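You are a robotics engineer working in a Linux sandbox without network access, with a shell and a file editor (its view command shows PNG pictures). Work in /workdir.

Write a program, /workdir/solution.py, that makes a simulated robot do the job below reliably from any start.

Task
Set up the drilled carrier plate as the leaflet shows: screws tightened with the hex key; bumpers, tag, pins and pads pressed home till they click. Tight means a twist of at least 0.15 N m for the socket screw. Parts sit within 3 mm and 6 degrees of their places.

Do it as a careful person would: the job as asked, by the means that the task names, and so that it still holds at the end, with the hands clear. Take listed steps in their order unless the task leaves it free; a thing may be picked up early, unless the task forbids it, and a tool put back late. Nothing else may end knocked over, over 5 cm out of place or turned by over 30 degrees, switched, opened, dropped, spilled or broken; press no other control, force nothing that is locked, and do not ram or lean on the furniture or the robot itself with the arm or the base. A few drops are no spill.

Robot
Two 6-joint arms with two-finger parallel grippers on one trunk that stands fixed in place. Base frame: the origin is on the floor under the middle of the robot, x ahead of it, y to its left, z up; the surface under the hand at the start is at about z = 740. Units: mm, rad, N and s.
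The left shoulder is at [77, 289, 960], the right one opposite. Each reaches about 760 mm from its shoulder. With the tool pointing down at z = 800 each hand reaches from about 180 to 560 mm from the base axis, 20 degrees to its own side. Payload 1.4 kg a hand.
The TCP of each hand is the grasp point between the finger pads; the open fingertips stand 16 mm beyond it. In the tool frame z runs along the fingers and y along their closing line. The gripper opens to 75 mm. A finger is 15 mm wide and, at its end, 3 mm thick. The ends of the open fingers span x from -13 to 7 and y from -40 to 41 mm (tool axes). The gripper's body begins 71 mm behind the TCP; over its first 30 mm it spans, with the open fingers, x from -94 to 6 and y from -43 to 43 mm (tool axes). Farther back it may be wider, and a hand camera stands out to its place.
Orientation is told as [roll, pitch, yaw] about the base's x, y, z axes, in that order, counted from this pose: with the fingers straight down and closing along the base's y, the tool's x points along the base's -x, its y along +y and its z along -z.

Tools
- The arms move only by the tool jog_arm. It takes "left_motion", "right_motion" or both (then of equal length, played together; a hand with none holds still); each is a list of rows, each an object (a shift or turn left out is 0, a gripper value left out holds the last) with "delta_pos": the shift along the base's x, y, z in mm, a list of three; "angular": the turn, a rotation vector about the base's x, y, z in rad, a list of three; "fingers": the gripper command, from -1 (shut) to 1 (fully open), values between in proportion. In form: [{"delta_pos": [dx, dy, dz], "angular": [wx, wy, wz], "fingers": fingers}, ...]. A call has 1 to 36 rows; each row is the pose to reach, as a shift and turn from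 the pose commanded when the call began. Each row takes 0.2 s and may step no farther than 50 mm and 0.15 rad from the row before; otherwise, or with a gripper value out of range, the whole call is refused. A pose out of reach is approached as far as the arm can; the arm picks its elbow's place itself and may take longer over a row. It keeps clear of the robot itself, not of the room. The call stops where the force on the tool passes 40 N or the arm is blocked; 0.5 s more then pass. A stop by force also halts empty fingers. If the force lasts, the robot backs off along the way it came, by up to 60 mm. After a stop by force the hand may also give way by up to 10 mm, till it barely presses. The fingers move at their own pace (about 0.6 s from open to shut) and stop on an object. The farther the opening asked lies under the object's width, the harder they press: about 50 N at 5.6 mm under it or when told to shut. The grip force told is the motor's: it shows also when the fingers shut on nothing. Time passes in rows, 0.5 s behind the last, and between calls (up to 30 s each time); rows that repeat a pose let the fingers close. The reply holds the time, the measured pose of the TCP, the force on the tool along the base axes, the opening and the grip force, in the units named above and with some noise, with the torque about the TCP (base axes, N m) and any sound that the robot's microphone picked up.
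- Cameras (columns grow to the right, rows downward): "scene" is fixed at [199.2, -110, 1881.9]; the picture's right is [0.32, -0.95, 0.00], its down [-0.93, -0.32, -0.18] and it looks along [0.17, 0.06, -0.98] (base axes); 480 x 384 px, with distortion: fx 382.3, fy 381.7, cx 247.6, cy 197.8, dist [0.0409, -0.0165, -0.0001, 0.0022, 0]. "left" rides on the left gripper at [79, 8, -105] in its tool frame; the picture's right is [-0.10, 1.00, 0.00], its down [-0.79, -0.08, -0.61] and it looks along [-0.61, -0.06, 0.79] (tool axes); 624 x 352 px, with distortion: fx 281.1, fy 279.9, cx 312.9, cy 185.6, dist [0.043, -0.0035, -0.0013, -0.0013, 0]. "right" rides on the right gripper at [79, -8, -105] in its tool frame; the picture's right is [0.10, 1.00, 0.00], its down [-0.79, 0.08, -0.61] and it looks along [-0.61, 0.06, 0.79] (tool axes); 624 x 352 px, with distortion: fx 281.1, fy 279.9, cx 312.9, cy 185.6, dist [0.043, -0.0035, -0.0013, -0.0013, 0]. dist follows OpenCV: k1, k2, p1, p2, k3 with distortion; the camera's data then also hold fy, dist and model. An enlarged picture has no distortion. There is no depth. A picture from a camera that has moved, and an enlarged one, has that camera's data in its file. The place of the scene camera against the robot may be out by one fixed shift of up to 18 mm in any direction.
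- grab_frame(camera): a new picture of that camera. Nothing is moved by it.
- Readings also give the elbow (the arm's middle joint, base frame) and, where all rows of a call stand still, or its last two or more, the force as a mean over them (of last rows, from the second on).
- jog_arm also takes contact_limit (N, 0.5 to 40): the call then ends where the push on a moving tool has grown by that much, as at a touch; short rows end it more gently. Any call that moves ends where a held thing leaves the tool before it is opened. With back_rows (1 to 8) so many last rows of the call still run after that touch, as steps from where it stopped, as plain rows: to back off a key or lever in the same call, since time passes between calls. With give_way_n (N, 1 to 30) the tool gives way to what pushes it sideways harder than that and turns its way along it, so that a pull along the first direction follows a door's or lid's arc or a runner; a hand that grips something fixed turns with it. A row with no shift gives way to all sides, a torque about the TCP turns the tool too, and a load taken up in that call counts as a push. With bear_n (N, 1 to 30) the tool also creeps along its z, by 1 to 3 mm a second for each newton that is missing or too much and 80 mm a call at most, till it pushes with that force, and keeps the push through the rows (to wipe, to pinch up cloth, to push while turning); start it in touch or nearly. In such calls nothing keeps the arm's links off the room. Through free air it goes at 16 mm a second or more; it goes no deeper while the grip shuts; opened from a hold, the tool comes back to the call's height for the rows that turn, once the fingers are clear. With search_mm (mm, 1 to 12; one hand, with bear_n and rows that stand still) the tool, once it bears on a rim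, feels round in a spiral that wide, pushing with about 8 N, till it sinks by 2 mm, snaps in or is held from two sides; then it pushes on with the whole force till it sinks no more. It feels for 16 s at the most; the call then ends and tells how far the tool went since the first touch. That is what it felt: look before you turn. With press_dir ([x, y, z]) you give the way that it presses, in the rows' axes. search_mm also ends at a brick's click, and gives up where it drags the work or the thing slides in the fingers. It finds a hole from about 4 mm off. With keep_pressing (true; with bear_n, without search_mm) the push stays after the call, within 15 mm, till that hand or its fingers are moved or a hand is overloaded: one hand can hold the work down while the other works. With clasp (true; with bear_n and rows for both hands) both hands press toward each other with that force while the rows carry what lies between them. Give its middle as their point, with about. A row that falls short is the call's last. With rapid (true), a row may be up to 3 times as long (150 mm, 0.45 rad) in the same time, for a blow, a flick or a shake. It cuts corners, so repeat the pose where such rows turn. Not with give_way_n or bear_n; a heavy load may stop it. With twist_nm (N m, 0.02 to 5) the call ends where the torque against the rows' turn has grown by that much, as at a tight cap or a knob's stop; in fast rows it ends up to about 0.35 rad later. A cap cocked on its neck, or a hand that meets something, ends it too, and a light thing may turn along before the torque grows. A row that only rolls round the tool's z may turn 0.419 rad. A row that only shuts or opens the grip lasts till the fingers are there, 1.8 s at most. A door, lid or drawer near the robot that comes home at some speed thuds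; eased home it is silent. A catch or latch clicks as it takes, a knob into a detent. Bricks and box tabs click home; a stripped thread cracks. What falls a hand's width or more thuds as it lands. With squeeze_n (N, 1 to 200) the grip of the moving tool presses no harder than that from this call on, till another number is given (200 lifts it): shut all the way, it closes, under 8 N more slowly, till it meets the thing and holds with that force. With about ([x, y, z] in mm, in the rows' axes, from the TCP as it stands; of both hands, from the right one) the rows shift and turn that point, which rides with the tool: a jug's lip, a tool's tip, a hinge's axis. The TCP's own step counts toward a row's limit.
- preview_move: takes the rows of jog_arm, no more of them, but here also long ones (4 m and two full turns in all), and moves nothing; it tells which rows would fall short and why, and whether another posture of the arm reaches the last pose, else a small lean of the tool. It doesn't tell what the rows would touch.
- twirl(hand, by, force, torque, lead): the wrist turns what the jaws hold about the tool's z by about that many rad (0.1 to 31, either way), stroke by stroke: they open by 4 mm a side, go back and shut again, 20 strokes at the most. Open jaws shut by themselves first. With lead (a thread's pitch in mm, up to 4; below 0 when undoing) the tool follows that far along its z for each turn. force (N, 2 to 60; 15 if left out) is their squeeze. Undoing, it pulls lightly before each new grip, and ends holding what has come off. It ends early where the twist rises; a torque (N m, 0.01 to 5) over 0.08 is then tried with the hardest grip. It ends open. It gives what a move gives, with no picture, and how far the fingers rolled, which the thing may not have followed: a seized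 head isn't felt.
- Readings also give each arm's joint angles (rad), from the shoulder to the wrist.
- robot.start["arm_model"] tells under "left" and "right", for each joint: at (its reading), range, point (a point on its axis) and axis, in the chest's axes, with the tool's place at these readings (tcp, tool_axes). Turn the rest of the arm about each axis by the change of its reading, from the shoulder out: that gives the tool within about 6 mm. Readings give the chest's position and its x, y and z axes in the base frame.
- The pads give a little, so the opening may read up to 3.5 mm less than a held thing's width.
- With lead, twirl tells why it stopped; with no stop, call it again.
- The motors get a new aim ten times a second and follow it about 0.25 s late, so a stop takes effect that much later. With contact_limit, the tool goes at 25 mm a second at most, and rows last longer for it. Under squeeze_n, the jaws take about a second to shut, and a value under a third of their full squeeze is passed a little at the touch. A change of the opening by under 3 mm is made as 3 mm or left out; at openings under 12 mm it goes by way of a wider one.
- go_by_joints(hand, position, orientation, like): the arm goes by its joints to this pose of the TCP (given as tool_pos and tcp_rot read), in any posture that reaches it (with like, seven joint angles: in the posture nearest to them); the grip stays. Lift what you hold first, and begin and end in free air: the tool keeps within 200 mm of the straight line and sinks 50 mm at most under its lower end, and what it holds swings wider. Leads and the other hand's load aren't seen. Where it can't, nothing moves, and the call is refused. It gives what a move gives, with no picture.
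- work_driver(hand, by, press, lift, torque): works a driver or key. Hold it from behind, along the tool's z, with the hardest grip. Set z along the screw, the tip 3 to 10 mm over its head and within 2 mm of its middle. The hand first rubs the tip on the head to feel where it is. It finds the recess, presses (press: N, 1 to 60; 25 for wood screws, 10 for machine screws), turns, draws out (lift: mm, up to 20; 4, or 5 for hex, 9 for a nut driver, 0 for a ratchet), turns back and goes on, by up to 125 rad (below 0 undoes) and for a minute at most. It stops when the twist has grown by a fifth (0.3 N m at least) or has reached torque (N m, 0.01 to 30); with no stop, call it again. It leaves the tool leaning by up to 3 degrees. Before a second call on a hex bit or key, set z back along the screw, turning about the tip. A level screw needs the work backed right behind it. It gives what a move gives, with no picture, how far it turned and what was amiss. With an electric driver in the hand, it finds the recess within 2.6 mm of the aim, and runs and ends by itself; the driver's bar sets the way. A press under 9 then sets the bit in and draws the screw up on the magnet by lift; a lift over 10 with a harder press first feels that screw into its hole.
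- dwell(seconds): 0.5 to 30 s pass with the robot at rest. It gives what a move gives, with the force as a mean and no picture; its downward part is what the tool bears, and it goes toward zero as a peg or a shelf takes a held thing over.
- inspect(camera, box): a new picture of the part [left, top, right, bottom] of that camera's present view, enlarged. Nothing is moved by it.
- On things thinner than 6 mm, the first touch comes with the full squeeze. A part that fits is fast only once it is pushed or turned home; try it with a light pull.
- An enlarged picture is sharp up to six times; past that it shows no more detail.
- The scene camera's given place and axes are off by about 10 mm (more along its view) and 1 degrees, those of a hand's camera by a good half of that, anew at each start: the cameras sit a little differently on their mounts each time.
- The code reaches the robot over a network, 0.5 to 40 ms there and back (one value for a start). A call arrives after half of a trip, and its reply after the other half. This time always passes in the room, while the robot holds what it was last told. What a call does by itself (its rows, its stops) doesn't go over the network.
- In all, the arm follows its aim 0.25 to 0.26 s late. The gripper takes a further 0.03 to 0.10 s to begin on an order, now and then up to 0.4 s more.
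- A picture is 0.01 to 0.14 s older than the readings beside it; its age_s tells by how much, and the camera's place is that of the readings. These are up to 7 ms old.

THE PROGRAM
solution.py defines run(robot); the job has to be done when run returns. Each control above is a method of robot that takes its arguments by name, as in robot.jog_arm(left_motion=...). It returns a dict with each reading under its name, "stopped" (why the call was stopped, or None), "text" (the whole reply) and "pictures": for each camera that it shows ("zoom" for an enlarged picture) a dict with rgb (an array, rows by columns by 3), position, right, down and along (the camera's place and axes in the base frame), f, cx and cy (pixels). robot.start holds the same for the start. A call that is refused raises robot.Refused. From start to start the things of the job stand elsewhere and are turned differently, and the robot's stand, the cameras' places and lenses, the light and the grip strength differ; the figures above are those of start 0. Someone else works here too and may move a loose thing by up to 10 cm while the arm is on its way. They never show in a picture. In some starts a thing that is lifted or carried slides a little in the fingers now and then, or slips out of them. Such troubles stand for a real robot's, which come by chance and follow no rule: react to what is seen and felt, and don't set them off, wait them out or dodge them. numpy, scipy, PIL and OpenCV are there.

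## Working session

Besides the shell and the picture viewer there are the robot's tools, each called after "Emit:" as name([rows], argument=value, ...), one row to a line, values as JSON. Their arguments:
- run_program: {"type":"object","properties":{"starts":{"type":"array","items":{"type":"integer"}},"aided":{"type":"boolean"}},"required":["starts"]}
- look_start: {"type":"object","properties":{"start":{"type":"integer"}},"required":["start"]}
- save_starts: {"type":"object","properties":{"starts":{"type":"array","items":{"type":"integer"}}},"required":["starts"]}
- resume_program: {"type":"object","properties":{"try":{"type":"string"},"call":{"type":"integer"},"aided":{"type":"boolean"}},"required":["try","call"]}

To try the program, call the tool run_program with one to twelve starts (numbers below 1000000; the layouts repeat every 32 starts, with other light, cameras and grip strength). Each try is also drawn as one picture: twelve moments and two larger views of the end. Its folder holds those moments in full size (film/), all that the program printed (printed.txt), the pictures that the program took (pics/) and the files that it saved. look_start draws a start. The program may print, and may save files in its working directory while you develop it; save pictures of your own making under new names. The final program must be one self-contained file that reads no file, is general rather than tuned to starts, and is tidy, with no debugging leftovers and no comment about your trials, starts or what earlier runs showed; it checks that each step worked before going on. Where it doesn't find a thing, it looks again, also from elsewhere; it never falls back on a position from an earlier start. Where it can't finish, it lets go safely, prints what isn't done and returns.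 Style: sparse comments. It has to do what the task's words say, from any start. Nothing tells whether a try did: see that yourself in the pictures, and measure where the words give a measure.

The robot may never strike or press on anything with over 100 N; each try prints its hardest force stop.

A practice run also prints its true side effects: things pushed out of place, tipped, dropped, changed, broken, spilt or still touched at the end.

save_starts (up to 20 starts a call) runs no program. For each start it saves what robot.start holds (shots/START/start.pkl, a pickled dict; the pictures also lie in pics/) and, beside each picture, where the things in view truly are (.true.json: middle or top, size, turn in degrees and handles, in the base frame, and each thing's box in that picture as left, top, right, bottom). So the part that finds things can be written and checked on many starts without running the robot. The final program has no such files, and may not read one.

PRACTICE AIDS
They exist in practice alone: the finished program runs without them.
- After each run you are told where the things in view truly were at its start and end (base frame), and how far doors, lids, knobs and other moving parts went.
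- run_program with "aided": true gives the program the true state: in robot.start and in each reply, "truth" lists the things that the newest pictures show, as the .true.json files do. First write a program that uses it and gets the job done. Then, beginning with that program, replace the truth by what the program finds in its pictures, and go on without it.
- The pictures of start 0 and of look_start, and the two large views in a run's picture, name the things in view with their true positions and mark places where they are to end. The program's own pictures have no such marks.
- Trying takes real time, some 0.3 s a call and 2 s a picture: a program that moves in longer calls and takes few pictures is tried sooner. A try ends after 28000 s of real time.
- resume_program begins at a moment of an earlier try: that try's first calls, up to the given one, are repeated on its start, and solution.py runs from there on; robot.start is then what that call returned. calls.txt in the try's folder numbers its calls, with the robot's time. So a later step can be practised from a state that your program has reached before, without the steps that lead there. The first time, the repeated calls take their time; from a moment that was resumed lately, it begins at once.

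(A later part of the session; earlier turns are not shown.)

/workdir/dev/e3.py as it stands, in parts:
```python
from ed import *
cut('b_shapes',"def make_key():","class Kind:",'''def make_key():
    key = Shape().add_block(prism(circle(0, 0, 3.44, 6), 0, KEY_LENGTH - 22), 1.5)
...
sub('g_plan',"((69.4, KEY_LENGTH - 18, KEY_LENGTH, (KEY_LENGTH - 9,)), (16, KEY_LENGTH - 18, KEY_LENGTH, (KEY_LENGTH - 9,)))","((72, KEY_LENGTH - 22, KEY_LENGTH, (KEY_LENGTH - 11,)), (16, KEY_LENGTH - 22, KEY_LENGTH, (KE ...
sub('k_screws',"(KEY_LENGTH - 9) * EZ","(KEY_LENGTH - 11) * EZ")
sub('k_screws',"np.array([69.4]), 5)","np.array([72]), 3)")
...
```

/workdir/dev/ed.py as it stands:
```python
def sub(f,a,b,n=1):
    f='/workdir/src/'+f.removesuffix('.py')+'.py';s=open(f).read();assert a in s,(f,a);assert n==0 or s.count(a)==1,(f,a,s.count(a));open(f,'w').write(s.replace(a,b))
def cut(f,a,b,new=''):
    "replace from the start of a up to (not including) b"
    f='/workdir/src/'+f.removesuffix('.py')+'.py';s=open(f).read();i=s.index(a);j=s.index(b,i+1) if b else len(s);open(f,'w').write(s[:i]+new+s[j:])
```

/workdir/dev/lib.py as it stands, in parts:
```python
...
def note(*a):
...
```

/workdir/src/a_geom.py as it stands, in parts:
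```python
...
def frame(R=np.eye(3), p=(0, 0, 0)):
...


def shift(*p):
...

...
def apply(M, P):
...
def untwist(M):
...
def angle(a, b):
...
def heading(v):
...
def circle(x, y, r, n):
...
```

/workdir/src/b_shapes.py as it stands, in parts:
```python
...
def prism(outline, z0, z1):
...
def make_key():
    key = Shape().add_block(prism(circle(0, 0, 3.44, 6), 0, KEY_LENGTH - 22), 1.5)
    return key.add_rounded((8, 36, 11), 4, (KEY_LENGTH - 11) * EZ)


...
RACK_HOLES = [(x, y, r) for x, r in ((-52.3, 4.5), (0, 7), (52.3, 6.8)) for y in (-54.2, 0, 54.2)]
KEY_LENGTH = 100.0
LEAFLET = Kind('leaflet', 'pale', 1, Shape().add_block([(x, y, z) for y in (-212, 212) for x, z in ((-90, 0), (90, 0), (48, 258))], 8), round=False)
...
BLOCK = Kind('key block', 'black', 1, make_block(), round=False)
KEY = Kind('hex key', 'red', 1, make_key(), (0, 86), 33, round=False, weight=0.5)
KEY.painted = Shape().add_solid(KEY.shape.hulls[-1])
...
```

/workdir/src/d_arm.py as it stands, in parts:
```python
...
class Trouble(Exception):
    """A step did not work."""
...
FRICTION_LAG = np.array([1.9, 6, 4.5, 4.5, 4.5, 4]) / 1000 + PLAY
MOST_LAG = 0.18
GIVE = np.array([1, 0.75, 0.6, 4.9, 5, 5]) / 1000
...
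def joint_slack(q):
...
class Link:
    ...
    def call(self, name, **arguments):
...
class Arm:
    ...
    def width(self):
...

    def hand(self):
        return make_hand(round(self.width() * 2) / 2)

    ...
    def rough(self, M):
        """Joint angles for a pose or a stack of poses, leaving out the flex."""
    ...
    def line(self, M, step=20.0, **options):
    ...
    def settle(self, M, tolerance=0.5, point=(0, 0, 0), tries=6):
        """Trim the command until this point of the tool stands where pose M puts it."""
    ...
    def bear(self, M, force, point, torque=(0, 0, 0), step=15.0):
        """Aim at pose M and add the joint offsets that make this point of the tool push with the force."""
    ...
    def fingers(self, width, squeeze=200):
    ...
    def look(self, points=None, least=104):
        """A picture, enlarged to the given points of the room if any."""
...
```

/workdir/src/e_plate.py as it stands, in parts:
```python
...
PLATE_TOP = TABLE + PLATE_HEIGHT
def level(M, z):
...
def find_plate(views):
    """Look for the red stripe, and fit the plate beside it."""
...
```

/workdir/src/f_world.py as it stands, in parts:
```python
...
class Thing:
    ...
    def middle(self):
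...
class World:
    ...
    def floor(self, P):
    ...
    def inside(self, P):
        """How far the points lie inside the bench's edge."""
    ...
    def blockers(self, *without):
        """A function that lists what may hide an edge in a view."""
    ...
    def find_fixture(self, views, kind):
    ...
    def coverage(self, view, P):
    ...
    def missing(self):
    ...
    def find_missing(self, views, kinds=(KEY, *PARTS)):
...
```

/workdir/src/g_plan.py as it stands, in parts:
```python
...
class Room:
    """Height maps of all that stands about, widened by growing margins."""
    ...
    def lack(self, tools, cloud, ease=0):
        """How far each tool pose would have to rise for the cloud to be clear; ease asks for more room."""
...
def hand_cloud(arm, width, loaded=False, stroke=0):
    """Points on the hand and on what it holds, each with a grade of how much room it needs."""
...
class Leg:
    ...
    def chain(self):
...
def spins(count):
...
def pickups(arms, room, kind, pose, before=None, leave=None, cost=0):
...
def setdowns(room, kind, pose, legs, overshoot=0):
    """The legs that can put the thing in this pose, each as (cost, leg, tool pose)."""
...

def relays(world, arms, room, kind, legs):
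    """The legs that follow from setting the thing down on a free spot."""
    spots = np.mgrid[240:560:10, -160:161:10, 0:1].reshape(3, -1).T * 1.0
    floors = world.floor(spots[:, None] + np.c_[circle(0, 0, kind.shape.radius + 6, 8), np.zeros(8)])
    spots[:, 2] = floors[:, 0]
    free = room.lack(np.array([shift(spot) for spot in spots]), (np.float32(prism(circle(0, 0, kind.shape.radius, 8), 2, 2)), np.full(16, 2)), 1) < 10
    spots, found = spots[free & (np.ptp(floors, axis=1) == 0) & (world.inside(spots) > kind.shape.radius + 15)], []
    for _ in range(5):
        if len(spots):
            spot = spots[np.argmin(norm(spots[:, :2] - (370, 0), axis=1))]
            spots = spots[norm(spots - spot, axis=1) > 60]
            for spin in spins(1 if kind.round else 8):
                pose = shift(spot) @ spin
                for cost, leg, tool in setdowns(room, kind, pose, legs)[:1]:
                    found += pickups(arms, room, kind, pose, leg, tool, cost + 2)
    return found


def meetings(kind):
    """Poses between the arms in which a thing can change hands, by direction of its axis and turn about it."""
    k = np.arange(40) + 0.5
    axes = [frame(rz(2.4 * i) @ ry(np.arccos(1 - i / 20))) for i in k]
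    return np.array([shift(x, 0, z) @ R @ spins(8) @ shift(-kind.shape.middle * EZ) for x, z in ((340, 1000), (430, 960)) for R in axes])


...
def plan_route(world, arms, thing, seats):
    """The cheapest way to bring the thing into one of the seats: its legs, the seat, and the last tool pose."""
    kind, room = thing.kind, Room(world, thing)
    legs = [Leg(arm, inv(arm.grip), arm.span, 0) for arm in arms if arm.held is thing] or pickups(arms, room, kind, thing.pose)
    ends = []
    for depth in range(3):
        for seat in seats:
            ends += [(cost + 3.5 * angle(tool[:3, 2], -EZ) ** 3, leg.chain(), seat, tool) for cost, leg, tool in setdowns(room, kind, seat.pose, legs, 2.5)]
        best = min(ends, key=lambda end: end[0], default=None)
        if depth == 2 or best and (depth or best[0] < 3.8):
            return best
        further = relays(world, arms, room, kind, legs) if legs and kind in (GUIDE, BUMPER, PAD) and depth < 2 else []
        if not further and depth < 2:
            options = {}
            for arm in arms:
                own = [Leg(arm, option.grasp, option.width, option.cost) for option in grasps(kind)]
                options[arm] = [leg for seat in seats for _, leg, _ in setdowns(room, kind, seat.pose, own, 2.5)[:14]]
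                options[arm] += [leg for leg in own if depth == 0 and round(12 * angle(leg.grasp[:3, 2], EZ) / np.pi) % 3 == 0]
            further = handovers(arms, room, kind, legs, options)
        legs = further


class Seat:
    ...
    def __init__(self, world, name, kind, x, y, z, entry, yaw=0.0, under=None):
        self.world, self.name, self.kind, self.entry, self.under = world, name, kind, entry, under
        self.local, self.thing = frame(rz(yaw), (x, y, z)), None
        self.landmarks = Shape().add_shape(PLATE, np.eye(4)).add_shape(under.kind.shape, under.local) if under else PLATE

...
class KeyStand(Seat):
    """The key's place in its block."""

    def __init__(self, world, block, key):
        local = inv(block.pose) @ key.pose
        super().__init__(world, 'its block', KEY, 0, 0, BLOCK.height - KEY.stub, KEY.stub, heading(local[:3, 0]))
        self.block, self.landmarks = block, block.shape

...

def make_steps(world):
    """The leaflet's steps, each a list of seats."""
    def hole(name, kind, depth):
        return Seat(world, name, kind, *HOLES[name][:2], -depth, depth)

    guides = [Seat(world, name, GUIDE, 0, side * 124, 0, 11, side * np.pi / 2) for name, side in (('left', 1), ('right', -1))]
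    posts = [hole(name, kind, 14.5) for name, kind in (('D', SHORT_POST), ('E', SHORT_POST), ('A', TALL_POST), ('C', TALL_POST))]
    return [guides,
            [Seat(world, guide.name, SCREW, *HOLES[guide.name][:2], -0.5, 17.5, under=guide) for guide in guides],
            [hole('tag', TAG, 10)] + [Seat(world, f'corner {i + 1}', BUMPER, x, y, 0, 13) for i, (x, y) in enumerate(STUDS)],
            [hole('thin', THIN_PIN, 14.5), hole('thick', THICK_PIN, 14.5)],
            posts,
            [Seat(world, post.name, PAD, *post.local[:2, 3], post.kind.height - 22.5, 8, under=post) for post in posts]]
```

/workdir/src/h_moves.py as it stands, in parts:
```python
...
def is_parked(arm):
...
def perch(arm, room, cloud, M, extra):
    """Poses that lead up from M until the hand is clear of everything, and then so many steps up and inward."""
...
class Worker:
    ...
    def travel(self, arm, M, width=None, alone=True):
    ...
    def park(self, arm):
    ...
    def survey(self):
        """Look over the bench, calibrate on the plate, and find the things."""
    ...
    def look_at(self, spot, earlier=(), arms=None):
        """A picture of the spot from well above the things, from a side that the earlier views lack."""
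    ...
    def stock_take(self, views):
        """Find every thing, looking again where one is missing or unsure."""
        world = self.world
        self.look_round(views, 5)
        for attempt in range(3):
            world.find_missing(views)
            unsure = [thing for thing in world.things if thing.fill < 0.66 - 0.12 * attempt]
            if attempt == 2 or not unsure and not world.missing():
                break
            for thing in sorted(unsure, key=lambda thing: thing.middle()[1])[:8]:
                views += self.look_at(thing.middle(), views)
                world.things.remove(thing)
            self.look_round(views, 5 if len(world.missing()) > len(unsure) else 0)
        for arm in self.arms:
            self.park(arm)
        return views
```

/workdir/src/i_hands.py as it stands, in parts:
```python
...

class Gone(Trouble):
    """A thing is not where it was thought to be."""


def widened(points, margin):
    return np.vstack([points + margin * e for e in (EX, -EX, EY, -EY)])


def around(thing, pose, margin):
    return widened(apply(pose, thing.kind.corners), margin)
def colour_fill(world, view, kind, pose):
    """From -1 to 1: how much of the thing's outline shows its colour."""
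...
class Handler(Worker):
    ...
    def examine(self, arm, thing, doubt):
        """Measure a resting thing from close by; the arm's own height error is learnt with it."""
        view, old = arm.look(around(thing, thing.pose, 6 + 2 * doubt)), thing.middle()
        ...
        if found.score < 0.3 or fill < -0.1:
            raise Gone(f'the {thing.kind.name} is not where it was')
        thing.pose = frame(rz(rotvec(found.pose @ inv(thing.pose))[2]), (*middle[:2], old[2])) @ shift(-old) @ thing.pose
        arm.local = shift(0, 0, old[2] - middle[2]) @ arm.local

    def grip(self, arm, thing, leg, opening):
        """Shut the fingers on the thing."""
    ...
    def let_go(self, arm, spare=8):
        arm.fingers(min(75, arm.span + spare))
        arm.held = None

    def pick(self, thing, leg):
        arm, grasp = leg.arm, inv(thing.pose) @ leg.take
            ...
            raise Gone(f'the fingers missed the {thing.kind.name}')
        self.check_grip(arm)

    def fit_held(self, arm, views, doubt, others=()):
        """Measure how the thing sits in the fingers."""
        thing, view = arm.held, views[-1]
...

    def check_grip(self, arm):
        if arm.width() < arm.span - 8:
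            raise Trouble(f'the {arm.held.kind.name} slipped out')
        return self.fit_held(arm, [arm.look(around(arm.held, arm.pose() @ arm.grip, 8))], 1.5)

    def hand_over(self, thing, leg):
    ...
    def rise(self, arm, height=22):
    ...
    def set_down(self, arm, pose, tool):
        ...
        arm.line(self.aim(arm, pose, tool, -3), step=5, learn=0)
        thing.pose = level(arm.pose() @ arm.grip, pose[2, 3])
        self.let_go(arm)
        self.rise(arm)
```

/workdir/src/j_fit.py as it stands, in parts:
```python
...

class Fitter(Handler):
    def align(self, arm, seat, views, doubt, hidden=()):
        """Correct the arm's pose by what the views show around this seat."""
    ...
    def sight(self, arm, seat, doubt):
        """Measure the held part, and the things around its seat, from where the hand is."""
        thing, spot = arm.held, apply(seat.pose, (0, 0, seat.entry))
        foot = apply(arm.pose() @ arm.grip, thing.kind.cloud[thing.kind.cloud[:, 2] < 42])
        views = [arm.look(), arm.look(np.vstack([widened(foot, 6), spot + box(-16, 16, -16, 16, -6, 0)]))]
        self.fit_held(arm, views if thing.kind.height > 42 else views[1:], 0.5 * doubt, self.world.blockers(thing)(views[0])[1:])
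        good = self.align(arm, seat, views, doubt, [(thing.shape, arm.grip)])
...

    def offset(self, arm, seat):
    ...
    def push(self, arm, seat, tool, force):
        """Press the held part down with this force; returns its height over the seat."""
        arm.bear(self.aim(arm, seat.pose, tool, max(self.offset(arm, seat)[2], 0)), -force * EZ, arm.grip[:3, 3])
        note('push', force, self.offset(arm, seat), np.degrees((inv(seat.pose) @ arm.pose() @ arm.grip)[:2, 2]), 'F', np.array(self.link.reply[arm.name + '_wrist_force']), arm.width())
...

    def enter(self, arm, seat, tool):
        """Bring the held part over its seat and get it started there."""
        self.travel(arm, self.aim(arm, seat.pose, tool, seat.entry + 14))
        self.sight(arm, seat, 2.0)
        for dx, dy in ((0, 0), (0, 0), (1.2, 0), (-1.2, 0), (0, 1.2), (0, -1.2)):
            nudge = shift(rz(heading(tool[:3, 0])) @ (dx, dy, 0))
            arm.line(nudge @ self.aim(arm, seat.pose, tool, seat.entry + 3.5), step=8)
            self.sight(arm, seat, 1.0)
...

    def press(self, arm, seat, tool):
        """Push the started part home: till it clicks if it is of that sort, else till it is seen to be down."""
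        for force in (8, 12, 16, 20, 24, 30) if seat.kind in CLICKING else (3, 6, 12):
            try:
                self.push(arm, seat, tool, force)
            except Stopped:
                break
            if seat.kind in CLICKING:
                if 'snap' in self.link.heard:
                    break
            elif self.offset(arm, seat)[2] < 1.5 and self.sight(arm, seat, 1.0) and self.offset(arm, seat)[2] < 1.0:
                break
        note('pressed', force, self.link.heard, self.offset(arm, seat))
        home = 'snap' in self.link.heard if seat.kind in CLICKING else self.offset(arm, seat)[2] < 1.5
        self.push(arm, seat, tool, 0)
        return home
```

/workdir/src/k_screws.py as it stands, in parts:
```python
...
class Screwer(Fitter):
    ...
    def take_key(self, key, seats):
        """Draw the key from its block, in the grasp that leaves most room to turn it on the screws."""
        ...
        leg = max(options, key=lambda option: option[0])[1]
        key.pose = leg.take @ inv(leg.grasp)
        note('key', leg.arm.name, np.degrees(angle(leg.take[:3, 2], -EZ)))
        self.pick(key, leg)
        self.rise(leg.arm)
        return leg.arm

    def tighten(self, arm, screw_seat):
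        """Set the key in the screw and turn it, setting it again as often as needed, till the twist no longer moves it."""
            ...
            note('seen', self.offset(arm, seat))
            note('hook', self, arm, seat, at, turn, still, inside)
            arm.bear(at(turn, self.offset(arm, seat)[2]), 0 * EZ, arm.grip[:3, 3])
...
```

View /workdir/v/a.png

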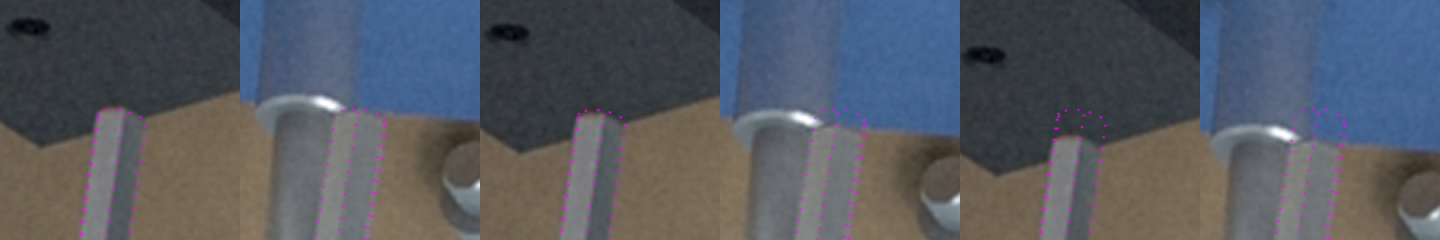

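```bash
cd /workdir/dev
cat > e4.py <<'E'
from ed import *
sub('b_shapes',"KEY_LENGTH = 100.0","KEY_LENGTH = 102.0")
sub('b_shapes',"(0, 86), 33, round=False","(0, 86), 35, round=False")
sub('b_shapes',"""    return key.add_rounded""","""    key.rows[key.rows[:, 2] == 0, 12] = 6
    return key.add_rounded""")
# picking
cut('i_hands',"class Gone(","def widened",'''class Gone(Trouble):
    """A thing is not where it was thought to be."""

    def __init__(self, thing):
        super().__init__(f'the {thing.kind.name} is not where it was')
        self.thing = thing


''')
sub('i_hands',"raise Gone(f'the {thing.kind.name} is not where it was')","raise Gone(thing)")
sub('i_hands',"""        arm.local = shift(0, 0, old[2] - middle[2]) @ arm.local
""","""        arm.local, thing.fill = shift(0, 0, old[2] - middle[2]) @ arm.local, 1
""")
sub('i_hands',"""        arm.fingers(min(75, arm.span + spare))
        arm.held = None
""","""        arm.held = None
        arm.fingers(min(75, arm.span + spare))
""")
cut('i_hands',"    def pick(","    def fit_held",'''    def take_hold(self, thing, leg):
        """Come down on a resting thing, looking on the way, and grip it; returns the pose just above."""
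        arm, grasp = leg.arm, inv(thing.pose) @ leg.take
        opening = self.opening(arm, Room(self.world, thing), leg.take, leg.width)
        way = perch(arm, Room(self.world), hand_cloud(arm, opening), leg.take, 0)
        above = shift(way[min(2, len(way) - 1)][:3, 3] - leg.take[:3, 3])
        self.travel(arm, way[-1], opening)
        self.examine(arm, thing, 3.0)
        arm.line(above @ thing.pose @ grasp, step=12)
        for _ in range(3):
            self.examine(arm, thing, 1.2)
            arm.settle(above @ thing.pose @ grasp, 0.4 * (opening - leg.width), (0, 0, 10), 4)
            arm.line(thing.pose @ grasp, step=10)
            if (arm.pose() - thing.pose @ grasp)[2, 3] < 5:
                arm.settle(thing.pose @ grasp, 0.8, (0, 0, 10), 4)
                note('miss', untwist(inv(thing.pose @ grasp) @ arm.pose()) * (1, 1, 1, 57, 57, 57))
                if self.grip(arm, thing, leg, opening):
                    return above @ thing.pose @ grasp
            note('held up', (arm.pose() - thing.pose @ grasp)[2, 3])
            arm.line(above @ thing.pose @ grasp, step=10)
        raise Gone(thing)

    def pick(self, thing, leg):
        leg.arm.line(self.take_hold(thing, leg), step=10)
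        self.check_grip(leg.arm)

''')
sub('i_hands',"""        if arm.width() < arm.span - 8:
            raise Trouble(f'the {arm.held.kind.name} slipped out')
""","""        if arm.has_lost():
            raise Trouble(f'the {arm.held.kind.name} slipped out')
""")
sub('d_arm',"""    def hand(self):""","""    def has_lost(self):
        return self.held is not None and self.width() < max(self.span - 9, 3)

    def hand(self):""")
sub('j_fit',"""        thing, spot = arm.held, apply(seat.pose, (0, 0, seat.entry))
""","""        thing, spot = arm.held, apply(seat.pose, (0, 0, seat.entry))
        if arm.has_lost():
            raise Trouble(f'the {thing.kind.name} slipped out')
""")
cut('j_fit',"    def press(",None,'''    def press(self, arm, seat, tool):
        """Push the started part home, till it clicks if it is of that sort, and leave it there."""
        seat.thing, self.link.heard = arm.held, ''
        with contextlib.suppress(Stopped):
            for force in (8, 12, 16, 20, 24, 30) if seat.kind in CLICKING else (3, 6, 12):
                height = self.push(arm, seat, tool, force)
                if 'snap' in self.link.heard or height < 1 and seat.kind not in CLICKING:
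                    break
        height = self.offset(arm, seat)[2]
        note('pressed', force, self.link.heard, self.offset(arm, seat))
        seat.clicked |= 'snap' in self.link.heard
        seat.thing.pose, seat.thing.home = seat.pose @ shift(0, 0, height * (height > 1.5 and not seat.clicked)), True
        with contextlib.suppress(Stopped):
            self.push(arm, seat, tool, 0)
        self.let_go(arm)
        self.rise(arm)

    def seen_height(self, arm, seat):
        """Look how far the part stands above its seat."""
        thing = seat.thing
        views = [arm.look(), arm.look(around(thing, thing.pose, 12))]
        self.align(arm, seat, views, 1.0)
        found = max((fit(thing.shape, pose, [(views[1], views[1].pose)], [0.4, 0.4, 2.5, 0.02, 0.02, 1e-3], shift(thing.middle()),
                         self.world.blockers(thing), colour=thing.kind.colour)
                     for pose in (seat.pose, seat.pose @ shift(0, 0, 0.7 * seat.entry))), key=lambda found: found.score)
        fill, height = colour_fill(self.world, views[1], thing.kind, found.pose), apply(inv(seat.pose), found.pose[:3, 3])[2]
        note('view', views[1], 'seated', thing.kind.name, found.pose)
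        note('seated', found.score, found.count, fill, untwist(inv(seat.pose) @ found.pose) * (1, 1, 1, 57, 57, 57))
        if (found.score < 0.3 or fill < -0.1) and not seat.clicked:
            seat.thing = None
            raise Gone(thing)
        return height if found.score >= 0.3 else 0

    def confirm(self, seat, arm=None):
        """Check that the part is home; if it is not, take it by a better hold and press again."""
        thing = seat.thing
        for attempt in range(4):
            if arm:
                height = self.seen_height(arm, seat)
                thing.pose = seat.pose @ shift(0, 0, height * (height > 1))
                if height < 2 if seat.clicked else height < 1.2 and (seat.kind not in CLICKING or attempt > 2):
                    thing.pose, seat.done = seat.pose, True
                    return
            legs = pickups(self.arms, Room(self.world, thing), thing.kind, shift(0, 0, -2.5) @ seat.pose)
            if not legs or attempt == 3:
                break
            leg = min(legs, key=lambda leg: leg.cost + 8 * angle(leg.take[:3, 2], -EZ) ** 2 - 0.3 * attempt * leg.take[2, 3])
            arm, leg.take = leg.arm, thing.pose @ inv(seat.pose) @ shift(0, 0, 2.5) @ leg.take
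            note('again', arm.name, np.degrees(angle(leg.take[:3, 2], -EZ)))
            self.take_hold(thing, leg)
            self.press(arm, seat, leg.take)
        raise Trouble(f'the {seat.kind.name} at {seat.name} is not home')
''')
sub('j_fit',"""        arm.bear(self.aim(arm, seat.pose, tool, max(self.offset(arm, seat)[2], 0)), -force * EZ, arm.grip[:3, 3])""",
"""        arm.bear(self.aim(arm, seat.pose, tool, max(self.offset(arm, seat)[2], 0)), -force * EZ, arm.grip[:3, 3])""")
sub('j_fit',"""        self.sight(arm, seat, 2.0)
        for dx, dy""","""        if not (self.sight(arm, seat, 2.0) or self.sight(arm, seat, 5.0)):
            raise Astray(f'{seat.name} is not seen')
        for dx, dy""")
sub('j_fit',"""            nudge = shift(rz(heading(tool[:3, 0])) @ (dx, dy, 0))
""","""            nudge, deepest = shift(rz(heading(tool[:3, 0])) @ (dx, dy, 0)), self.aim(arm, seat.pose, tool, seat.entry - 4)
            if joint_slack(arm.rough(deepest)) < 0.03 or room.lack(deepest[None], hand_cloud(arm, arm.span))[0] > 1:
                raise Trouble(f'the {seat.kind.name} has turned in the fingers')
""")
sub('j_fit',"""        self.travel(arm, self.aim(arm, seat.pose, tool, seat.entry + 14))
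""","""        room = Room(self.world, arm.held)
        self.travel(arm, self.aim(arm, seat.pose, tool, seat.entry + 14))
""")
sub('j_fit',"class Fitter(Handler):",'''class Astray(Trouble):
    """The plate or the key block is not where it was thought to be."""


class Fitter(Handler):''')
sub('d_arm',"MOST_LAG = 0.18","MOST_LAG = 0.27")
sub('g_plan',"self.local, self.thing = frame(rz(yaw), (x, y, z)), None","self.local, self.thing, self.clicked, self.done = frame(rz(yaw), (x, y, z)), None, False, False")
sub('g_plan',"""    legs = [Leg(arm, inv(arm.grip), arm.span, 0) for arm in arms if arm.held is thing] or pickups(arms, room, kind, thing.pose)
    ends = []
""","""    held = [Leg(arm, inv(arm.grip), arm.span, 0) for arm in arms if arm.held is thing]
    legs, ends = held or pickups(arms, room, kind, thing.pose), []
""")
sub('g_plan',"for cost, leg, tool in setdowns(room, kind, seat.pose, legs, 2.5)]","\n                     for cost, leg, tool in setdowns(room, kind, seat.pose, legs, 0 if legs is held else 2.5)]")
sub('g_plan',"leg.chain(), seat, tool) \n","leg.chain(), seat, tool)\n")
sub('h_moves',"unsure = [thing for thing in world.things if thing.fill < 0.66 - 0.12 * attempt]","unsure = [thing for thing in world.things if thing.fill < 0.66 - 0.12 * attempt and not thing.home]")
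E
python e4.py
cat > ../src/l_job.py <<'E'


# ---------------------------------------------------------------- the job

class Job(Screwer):
    def loose(self, *kinds):
        return [thing for thing in self.world.all(*kinds) if not thing.home]

    def search(self, spot):
        """Look again round the spot, and farther afield if need be, till every loose thing is accounted for."""
        world, views = self.world, []
        spot = np.r_[spot[:2], world.floor(spot[None])[0] + 10]
        for _ in range(3):
            views += self.look_at(spot, views)
        for thing in self.loose(KEY, *PARTS):
            if norm(thing.middle() - spot) < 160 and all(arm.held is not thing for arm in self.arms):
                fills = [colour_fill(world, view, thing.kind, thing.pose) for view in views if world.coverage(view, thing.middle()[None])[0]]
                if fills and max(fills) < 0.3:
                    world.things.remove(thing)
        world.find_missing(views)
        note('search', spot, [kind.name for kind in world.missing()], [(t.kind.name, t.middle(), t.fill) for t in self.loose(KEY, *PARTS) if norm(t.middle() - spot) < 160])
        if world.missing() or any(thing.fill < 0.5 for thing in self.loose(KEY, *PARTS) if norm(thing.middle() - spot) < 160):
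            self.stock_take(views)

    def find_plate_again(self):
        world, views = self.world, []
        for _ in range(3):
            views += self.look_at(world.plate[:3, 3], views)
        found = find_plate(views)
        if found:
            moved = level(found.pose, PLATE_TOP) @ inv(world.plate)
            world.plate = moved @ world.plate
            for thing in world.all(*PARTS):
                thing.pose = moved @ thing.pose if thing.home else thing.pose
        world.things = [thing for thing in world.things if thing.kind is not BLOCK] + (world.find_fixture(views, BLOCK) or world.all(BLOCK))

    def recover(self, trouble):
        """Get the hands clear after a mishap and find out where things now are."""
        self.link.call('dwell', seconds=0.7)
        lost, spot = getattr(trouble, 'thing', None), None
        for arm in self.arms:
            if arm.has_lost():
                lost, arm.held.pose, arm.held = arm.held, arm.pose() @ arm.grip, None
            if not arm.held and self.link.reply[arm.name + '_finger_force'] > 3:
                arm.fingers(min(75, arm.width() + 10))
            if isinstance(trouble, Stopped) and not is_parked(arm):
                spot = arm.pose()[:3, 3]
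        for arm in sorted(self.arms, key=lambda arm: arm.held is not None):
            self.park(arm)
        if lost:
            spot = lost.middle()
            self.world.things.remove(lost)
            for seat in itertools.chain(*self.steps):
                seat.thing = None if seat.thing is lost else seat.thing
        if isinstance(trouble, Astray):
            self.find_plate_again()
        if spot is not None:
            self.search(spot)

    def persist(self, action, *arguments, tries=5):
        for _ in range(tries):
            try:
                action(*arguments)
                return True
            except (Trouble, ValueError, IndexError) as trouble:
                print(f'{trouble}')
                note('trouble', trouble)
                with contextlib.suppress(Trouble):
                    self.recover(trouble)
        for arm in self.arms:
            if arm.held:
                self.put_aside(arm)
        return False

    def put_aside(self, arm):
        """Lay down what the hand holds."""
        thing, room = arm.held, Room(self.world, arm.held)
        legs = [Leg(arm, inv(arm.grip), arm.span, 0)]
        options = [option for pose in resting_poses(self.world, room, thing.kind, thing.kind.rests) for option in setdowns(room, thing.kind, pose, legs)]
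        with contextlib.suppress(Trouble):
            if options:
                tool = min(options, key=lambda option: option[0])[2]
                self.set_down(arm, tool @ arm.grip, tool)

    def follow_route(self, thing, legs):
        """Carry the thing along its legs; False if it comes to sit in the fingers otherwise than planned."""
        for leg in legs:
            if leg.aloft:
                self.hand_over(thing, leg)
            elif leg.take is not None:
                if leg.before:
                    self.set_down(leg.before.arm, leg.leave @ inv(leg.before.grasp), leg.leave)
                self.pick(thing, leg)
            axis = np.outer((0, thing.kind.height), EZ)
            if norm(apply(leg.arm.grip, axis) - apply(inv(leg.grasp), axis), axis=1).max() > 3 + 0.03 * thing.kind.height:
                return False
        return True

    def fetch(self, seats):
        """Get a part for one of these seats into a hand that can fit it; returns the arm, the seat and the tool pose there."""
        kind = seats[0].kind
        if not self.loose(kind):
            self.stock_take([])
        for _ in range(5):
            things = [arm.held for arm in self.arms if arm.held] or sorted(self.loose(kind), key=lambda thing: (
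                -self.world.floor(thing.middle()[None])[0], min(norm(thing.middle() - base) for base in BASES.values())))
            thing, route = next(((thing, route) for thing in things for route in [plan_route(self.world, self.arms, thing, seats)] if route), (None, None))
            if route:
                _, legs, seat, tool = route
                note('=====', seat.name, kind.name, [(l.arm.name, l.aloft, l.width, round(np.degrees(angle(l.take[:3, 2], -EZ)))) for l in legs if l.take is not None], 'lean', np.degrees(angle(tool[:3, 2], -EZ)), route[0], 't', self.link.reply['t'])
                if self.follow_route(thing, legs):
                    return legs[-1].arm, seat, tool
            elif any(arm.held for arm in self.arms):
                self.put_aside(self.arms[self.arms[0].held is None])
            elif not any(self.draw_near(thing) for thing in things):
                break
        raise Trouble(f'no {kind.name} can be brought to its place')

    def draw_near(self, thing):
        return False

    def fit_one(self, seats):
        seat, arm = next((seat for seat in seats if seat.thing), None), None
        if not seat:
            arm, seat, tool = self.fetch(seats)
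            self.enter(arm, seat, tool)
            self.press(arm, seat, tool)
        self.confirm(seat, arm)

    def return_key(self, stand):
        """Stand the key in its block again."""
        if self.loose(KEY) or not self.world.all(KEY):
            arm, _, tool = self.fetch([stand])
            self.enter(arm, stand, tool)
            arm.line(self.aim(arm, stand.pose, tool, -1), step=8, learn=0)
            arm.held.pose, arm.held.home = stand.pose, True
            self.let_go(arm)
            self.rise(arm, 30)
            self.examine(arm, self.world.all(KEY)[0], 2.5)

    def use_key(self, stand, seats):
        """Tighten those of the screws that are not yet tight."""
        arm = next((arm for arm in self.arms if arm.held), None)
        if not arm:
            keys = self.world.all(KEY)
            if not keys or keys[0].pose[2, 2] < 0.97:
                self.return_key(stand)
            arm = self.take_key(self.world.all(KEY)[0], seats)
        for seat in seats:
            if not seat.tight:
                self.tighten(arm, seat)
                seat.tight = True

    def tighten_screws(self, seats):
        seats = [seat for seat in seats if seat.done and self.persist(self.run_down, seat, tries=3)]
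        keys, blocks = self.world.all(KEY), self.world.all(BLOCK)
        if seats and keys and blocks:
            stand = KeyStand(self.world, keys[0])
            self.persist(self.use_key, stand, seats)
            if not self.persist(self.return_key, stand):
                print('Not done: the hex key is not back in its block.')

    def work(self):
        for step in self.steps:
            for kind in dict.fromkeys(seat.kind for seat in step):
                seats = [seat for seat in step if seat.kind is kind and not seat.done and (not seat.under or seat.under.done)]
                while seats:
                    if not self.persist(self.fit_one, seats):
                        seats.remove(next((seat for seat in seats if seat.thing), seats[0]))
                    seats = [seat for seat in seats if not seat.done]
                    note('hook', 'seat', self)
            if step[0].kind is SCREW:
                self.tighten_screws(step)
                note('hook', 'screws', self)

    def run(self):
        try:
            self.survey()
        except Trouble as trouble:
            print(f'Nothing is done: {trouble}.')
            return
        self.steps = make_steps(self.world)
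        note('hook', 'survey', self)
        self.work()
        for arm in self.arms:
            self.persist(self.park, arm, tries=2)
        undone = [f'{seat.kind.name} at {seat.name}' for seat in itertools.chain(*self.steps) if not seat.done or seat.kind is SCREW and not seat.tight]
        print('Not done: ' + ', '.join(undone) + '.' if undone else 'The plate is set up.')
E
cat > e5.py <<'E'
from ed import *
sub('g_plan',"self.local, self.thing, self.clicked, self.done = frame(rz(yaw), (x, y, z)), None, False, False","self.local, self.thing = frame(rz(yaw), (x, y, z)), None\n        self.clicked = self.done = self.tight = False")
cut('g_plan',"    def __init__(self, world, block, key):","def make_steps",'''    def __init__(self, world, key):
        local = inv(world.all(BLOCK)[0].pose) @ key.pose
        super().__init__(world, 'the key block', KEY, 0, 0, BLOCK.height - KEY.stub, KEY.stub, heading(local[:3, 0]))
        self.landmarks = BLOCK.shape

    @property
    def root(self):
        return self.world.all(BLOCK)[0].pose


''')
cut('g_plan',"def relays(","def meetings",'''def resting_poses(world, room, kind, tilts):
    """Poses in which the thing can rest, at these tilts, on free spots between the arms."""
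    spots, radius = np.mgrid[240:560:10, -260:261:10, 0:1].reshape(3, -1).T * 1.0, kind.shape.radius
    floors = world.floor(spots[:, None] + np.c_[circle(0, 0, radius + 6, 8), np.zeros(8)])
    spots[:, 2] = floors[:, 0]
    rings = np.vstack([prism(circle(0, 0, r, 12), 2, 2)[::2] for r in (0.4 * radius, radius)])
    free = room.lack(np.array([shift(spot) for spot in spots]), (np.float32(rings), np.full(24, 2)), 1) < 10
    spots, poses = spots[free & (np.ptp(floors, axis=1) == 0) & (world.inside(spots) > radius + 15)], []
    for _ in range(5):
        if len(spots):
            spot = spots[np.argmin(norm(spots[:, :2] - (370, 0), axis=1))]
            spots = spots[norm(spots - spot, axis=1) > 60]
            for tilt in tilts:
                lift = -((kind.corners - kind.shape.middle) @ ry(tilt)[2]).min()
                poses += [shift(spot + lift * EZ) @ spin @ frame(ry(tilt)) @ shift(-kind.shape.middle)
                          for spin in spins(1 if kind.round and np.sin(tilt) < 0.01 else 8)]
    return poses


def relays(world, arms, room, kind, legs):
    """The legs that follow from setting the thing down on a free spot."""
    return [further for pose in resting_poses(world, room, kind, [0]) for cost, leg, tool in setdowns(room, kind, pose, legs)[:1]
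            for further in pickups(arms, room, kind, pose, leg, tool, cost + 2)]


''')
sub('i_hands',"        thing.pose = level(arm.pose() @ arm.grip, pose[2, 3])\n","""        miss = untwist(inv(shift(pose[:3, 3])) @ arm.pose() @ arm.grip @ inv(frame(pose[:3, :3])))
        thing.pose = frame(rz(miss[5]) @ pose[:3, :3], pose[:3, 3] + miss[:3] * (1, 1, 0))
""")
sub('i_hands',"""        self.check_grip(arm)
        arm.line(self.aim(arm, pose, tool, -3), step=5, learn=0)
""","""        self.check_grip(arm)
        pose = self.aim(arm, pose, tool) @ arm.grip
        arm.line(self.aim(arm, pose, tool, -3), step=5, learn=0)
""")
sub('k_screws',"        key.pose = leg.take @ inv(leg.grasp)\n","")
sub('k_screws',"""        self.pick(key, leg)
        self.rise(leg.arm)
""","""        self.pick(key, leg)
        key.home = False
        self.rise(leg.arm)
""")
sub('k_screws',"note('hook', self,","note('hook', 'turned', self,")
sub('k_screws',"""        self.sight(arm, seat, 2.0)
        for _ in range(24):""","""        if not (self.sight(arm, seat, 2.0) or self.sight(arm, seat, 5.0)):
            raise Astray(f'{seat.name} is not seen')
        for _ in range(24):""")
E
python e5.py; grep -n "def find_plate" -A32 ../src/e_plate.py
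```

```text
33:def find_plate(views):
34-    """Look for the red stripe, and fit the plate beside it."""
35-    guesses = []
36-    for view in views:
37-        r, g, b = view.blurred(1).transpose(2, 0, 1) + 3
38-        _, labels, stats, _ = cv2.connectedComponentsWithStats(np.uint8((g < 0.55 * r) & (b < 0.55 * r) & (b > 0.65 * g) & (r > 25)))
39-        for i in np.flatnonzero(stats[:, 4] > 60)[1:]:
40-            P = view.on_level(np.argwhere(labels == i)[:, ::-1], PLATE_TOP)
41-            middle, size, turn = cv2.minAreaRect(np.float32(P[:, :2]))
42-            if 120 < max(size) < 270 and min(size) < 22:
43-                doubt = abs(max(size) - 200) + norm(view.pose[:2, 3] - middle) / 10
44-                guesses.append((doubt, view, middle, np.radians(turn + 90 * (size[0] > size[1]))))
45-    fits = [fit_plate(view, frame(rz(yaw + flip), (*middle, PLATE_TOP)) @ shift(82, 0, 0), ((12, 0.045), (4, 0.02)))
46-            for _, view, middle, yaw in sorted(guesses, key=lambda guess: guess[0])[:4] for flip in (0, np.pi)]
47-    return max(filter(None, fits), key=lambda found: found.score * min(found.count, 500), default=None)
48-
49-
50-def learn_arms(arms, views):
51-    """Calibrate the arms on all views that show the plate, and return the plate's pose."""
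52-    plate = None
53-    for arm in arms:
54-        own = [view for view in views if view.arm is arm]
55-        first = find_plate(own)
56-        if first is None:
57-            raise Trouble(f'the {arm.name} camera does not find the plate')
58-        arm.add_sighting(first.view, first, first.pivot)
59-        plate = calibrate(arms, level(first.pose, PLATE_TOP) if plate is None else plate)
60-        for view in sorted(own, key=lambda view: norm(view.joints - first.view.joints))[1:]:
61-            arm.place(view)
62-            found = fit_plate(view, plate, ((7, 0.025), (2, 0.01)))
63-            if found:
64-                arm.add_sighting(view, found, found.pivot)
65-                plate = calibrate([arm], plate, fixed=arm is not arms[0])
```

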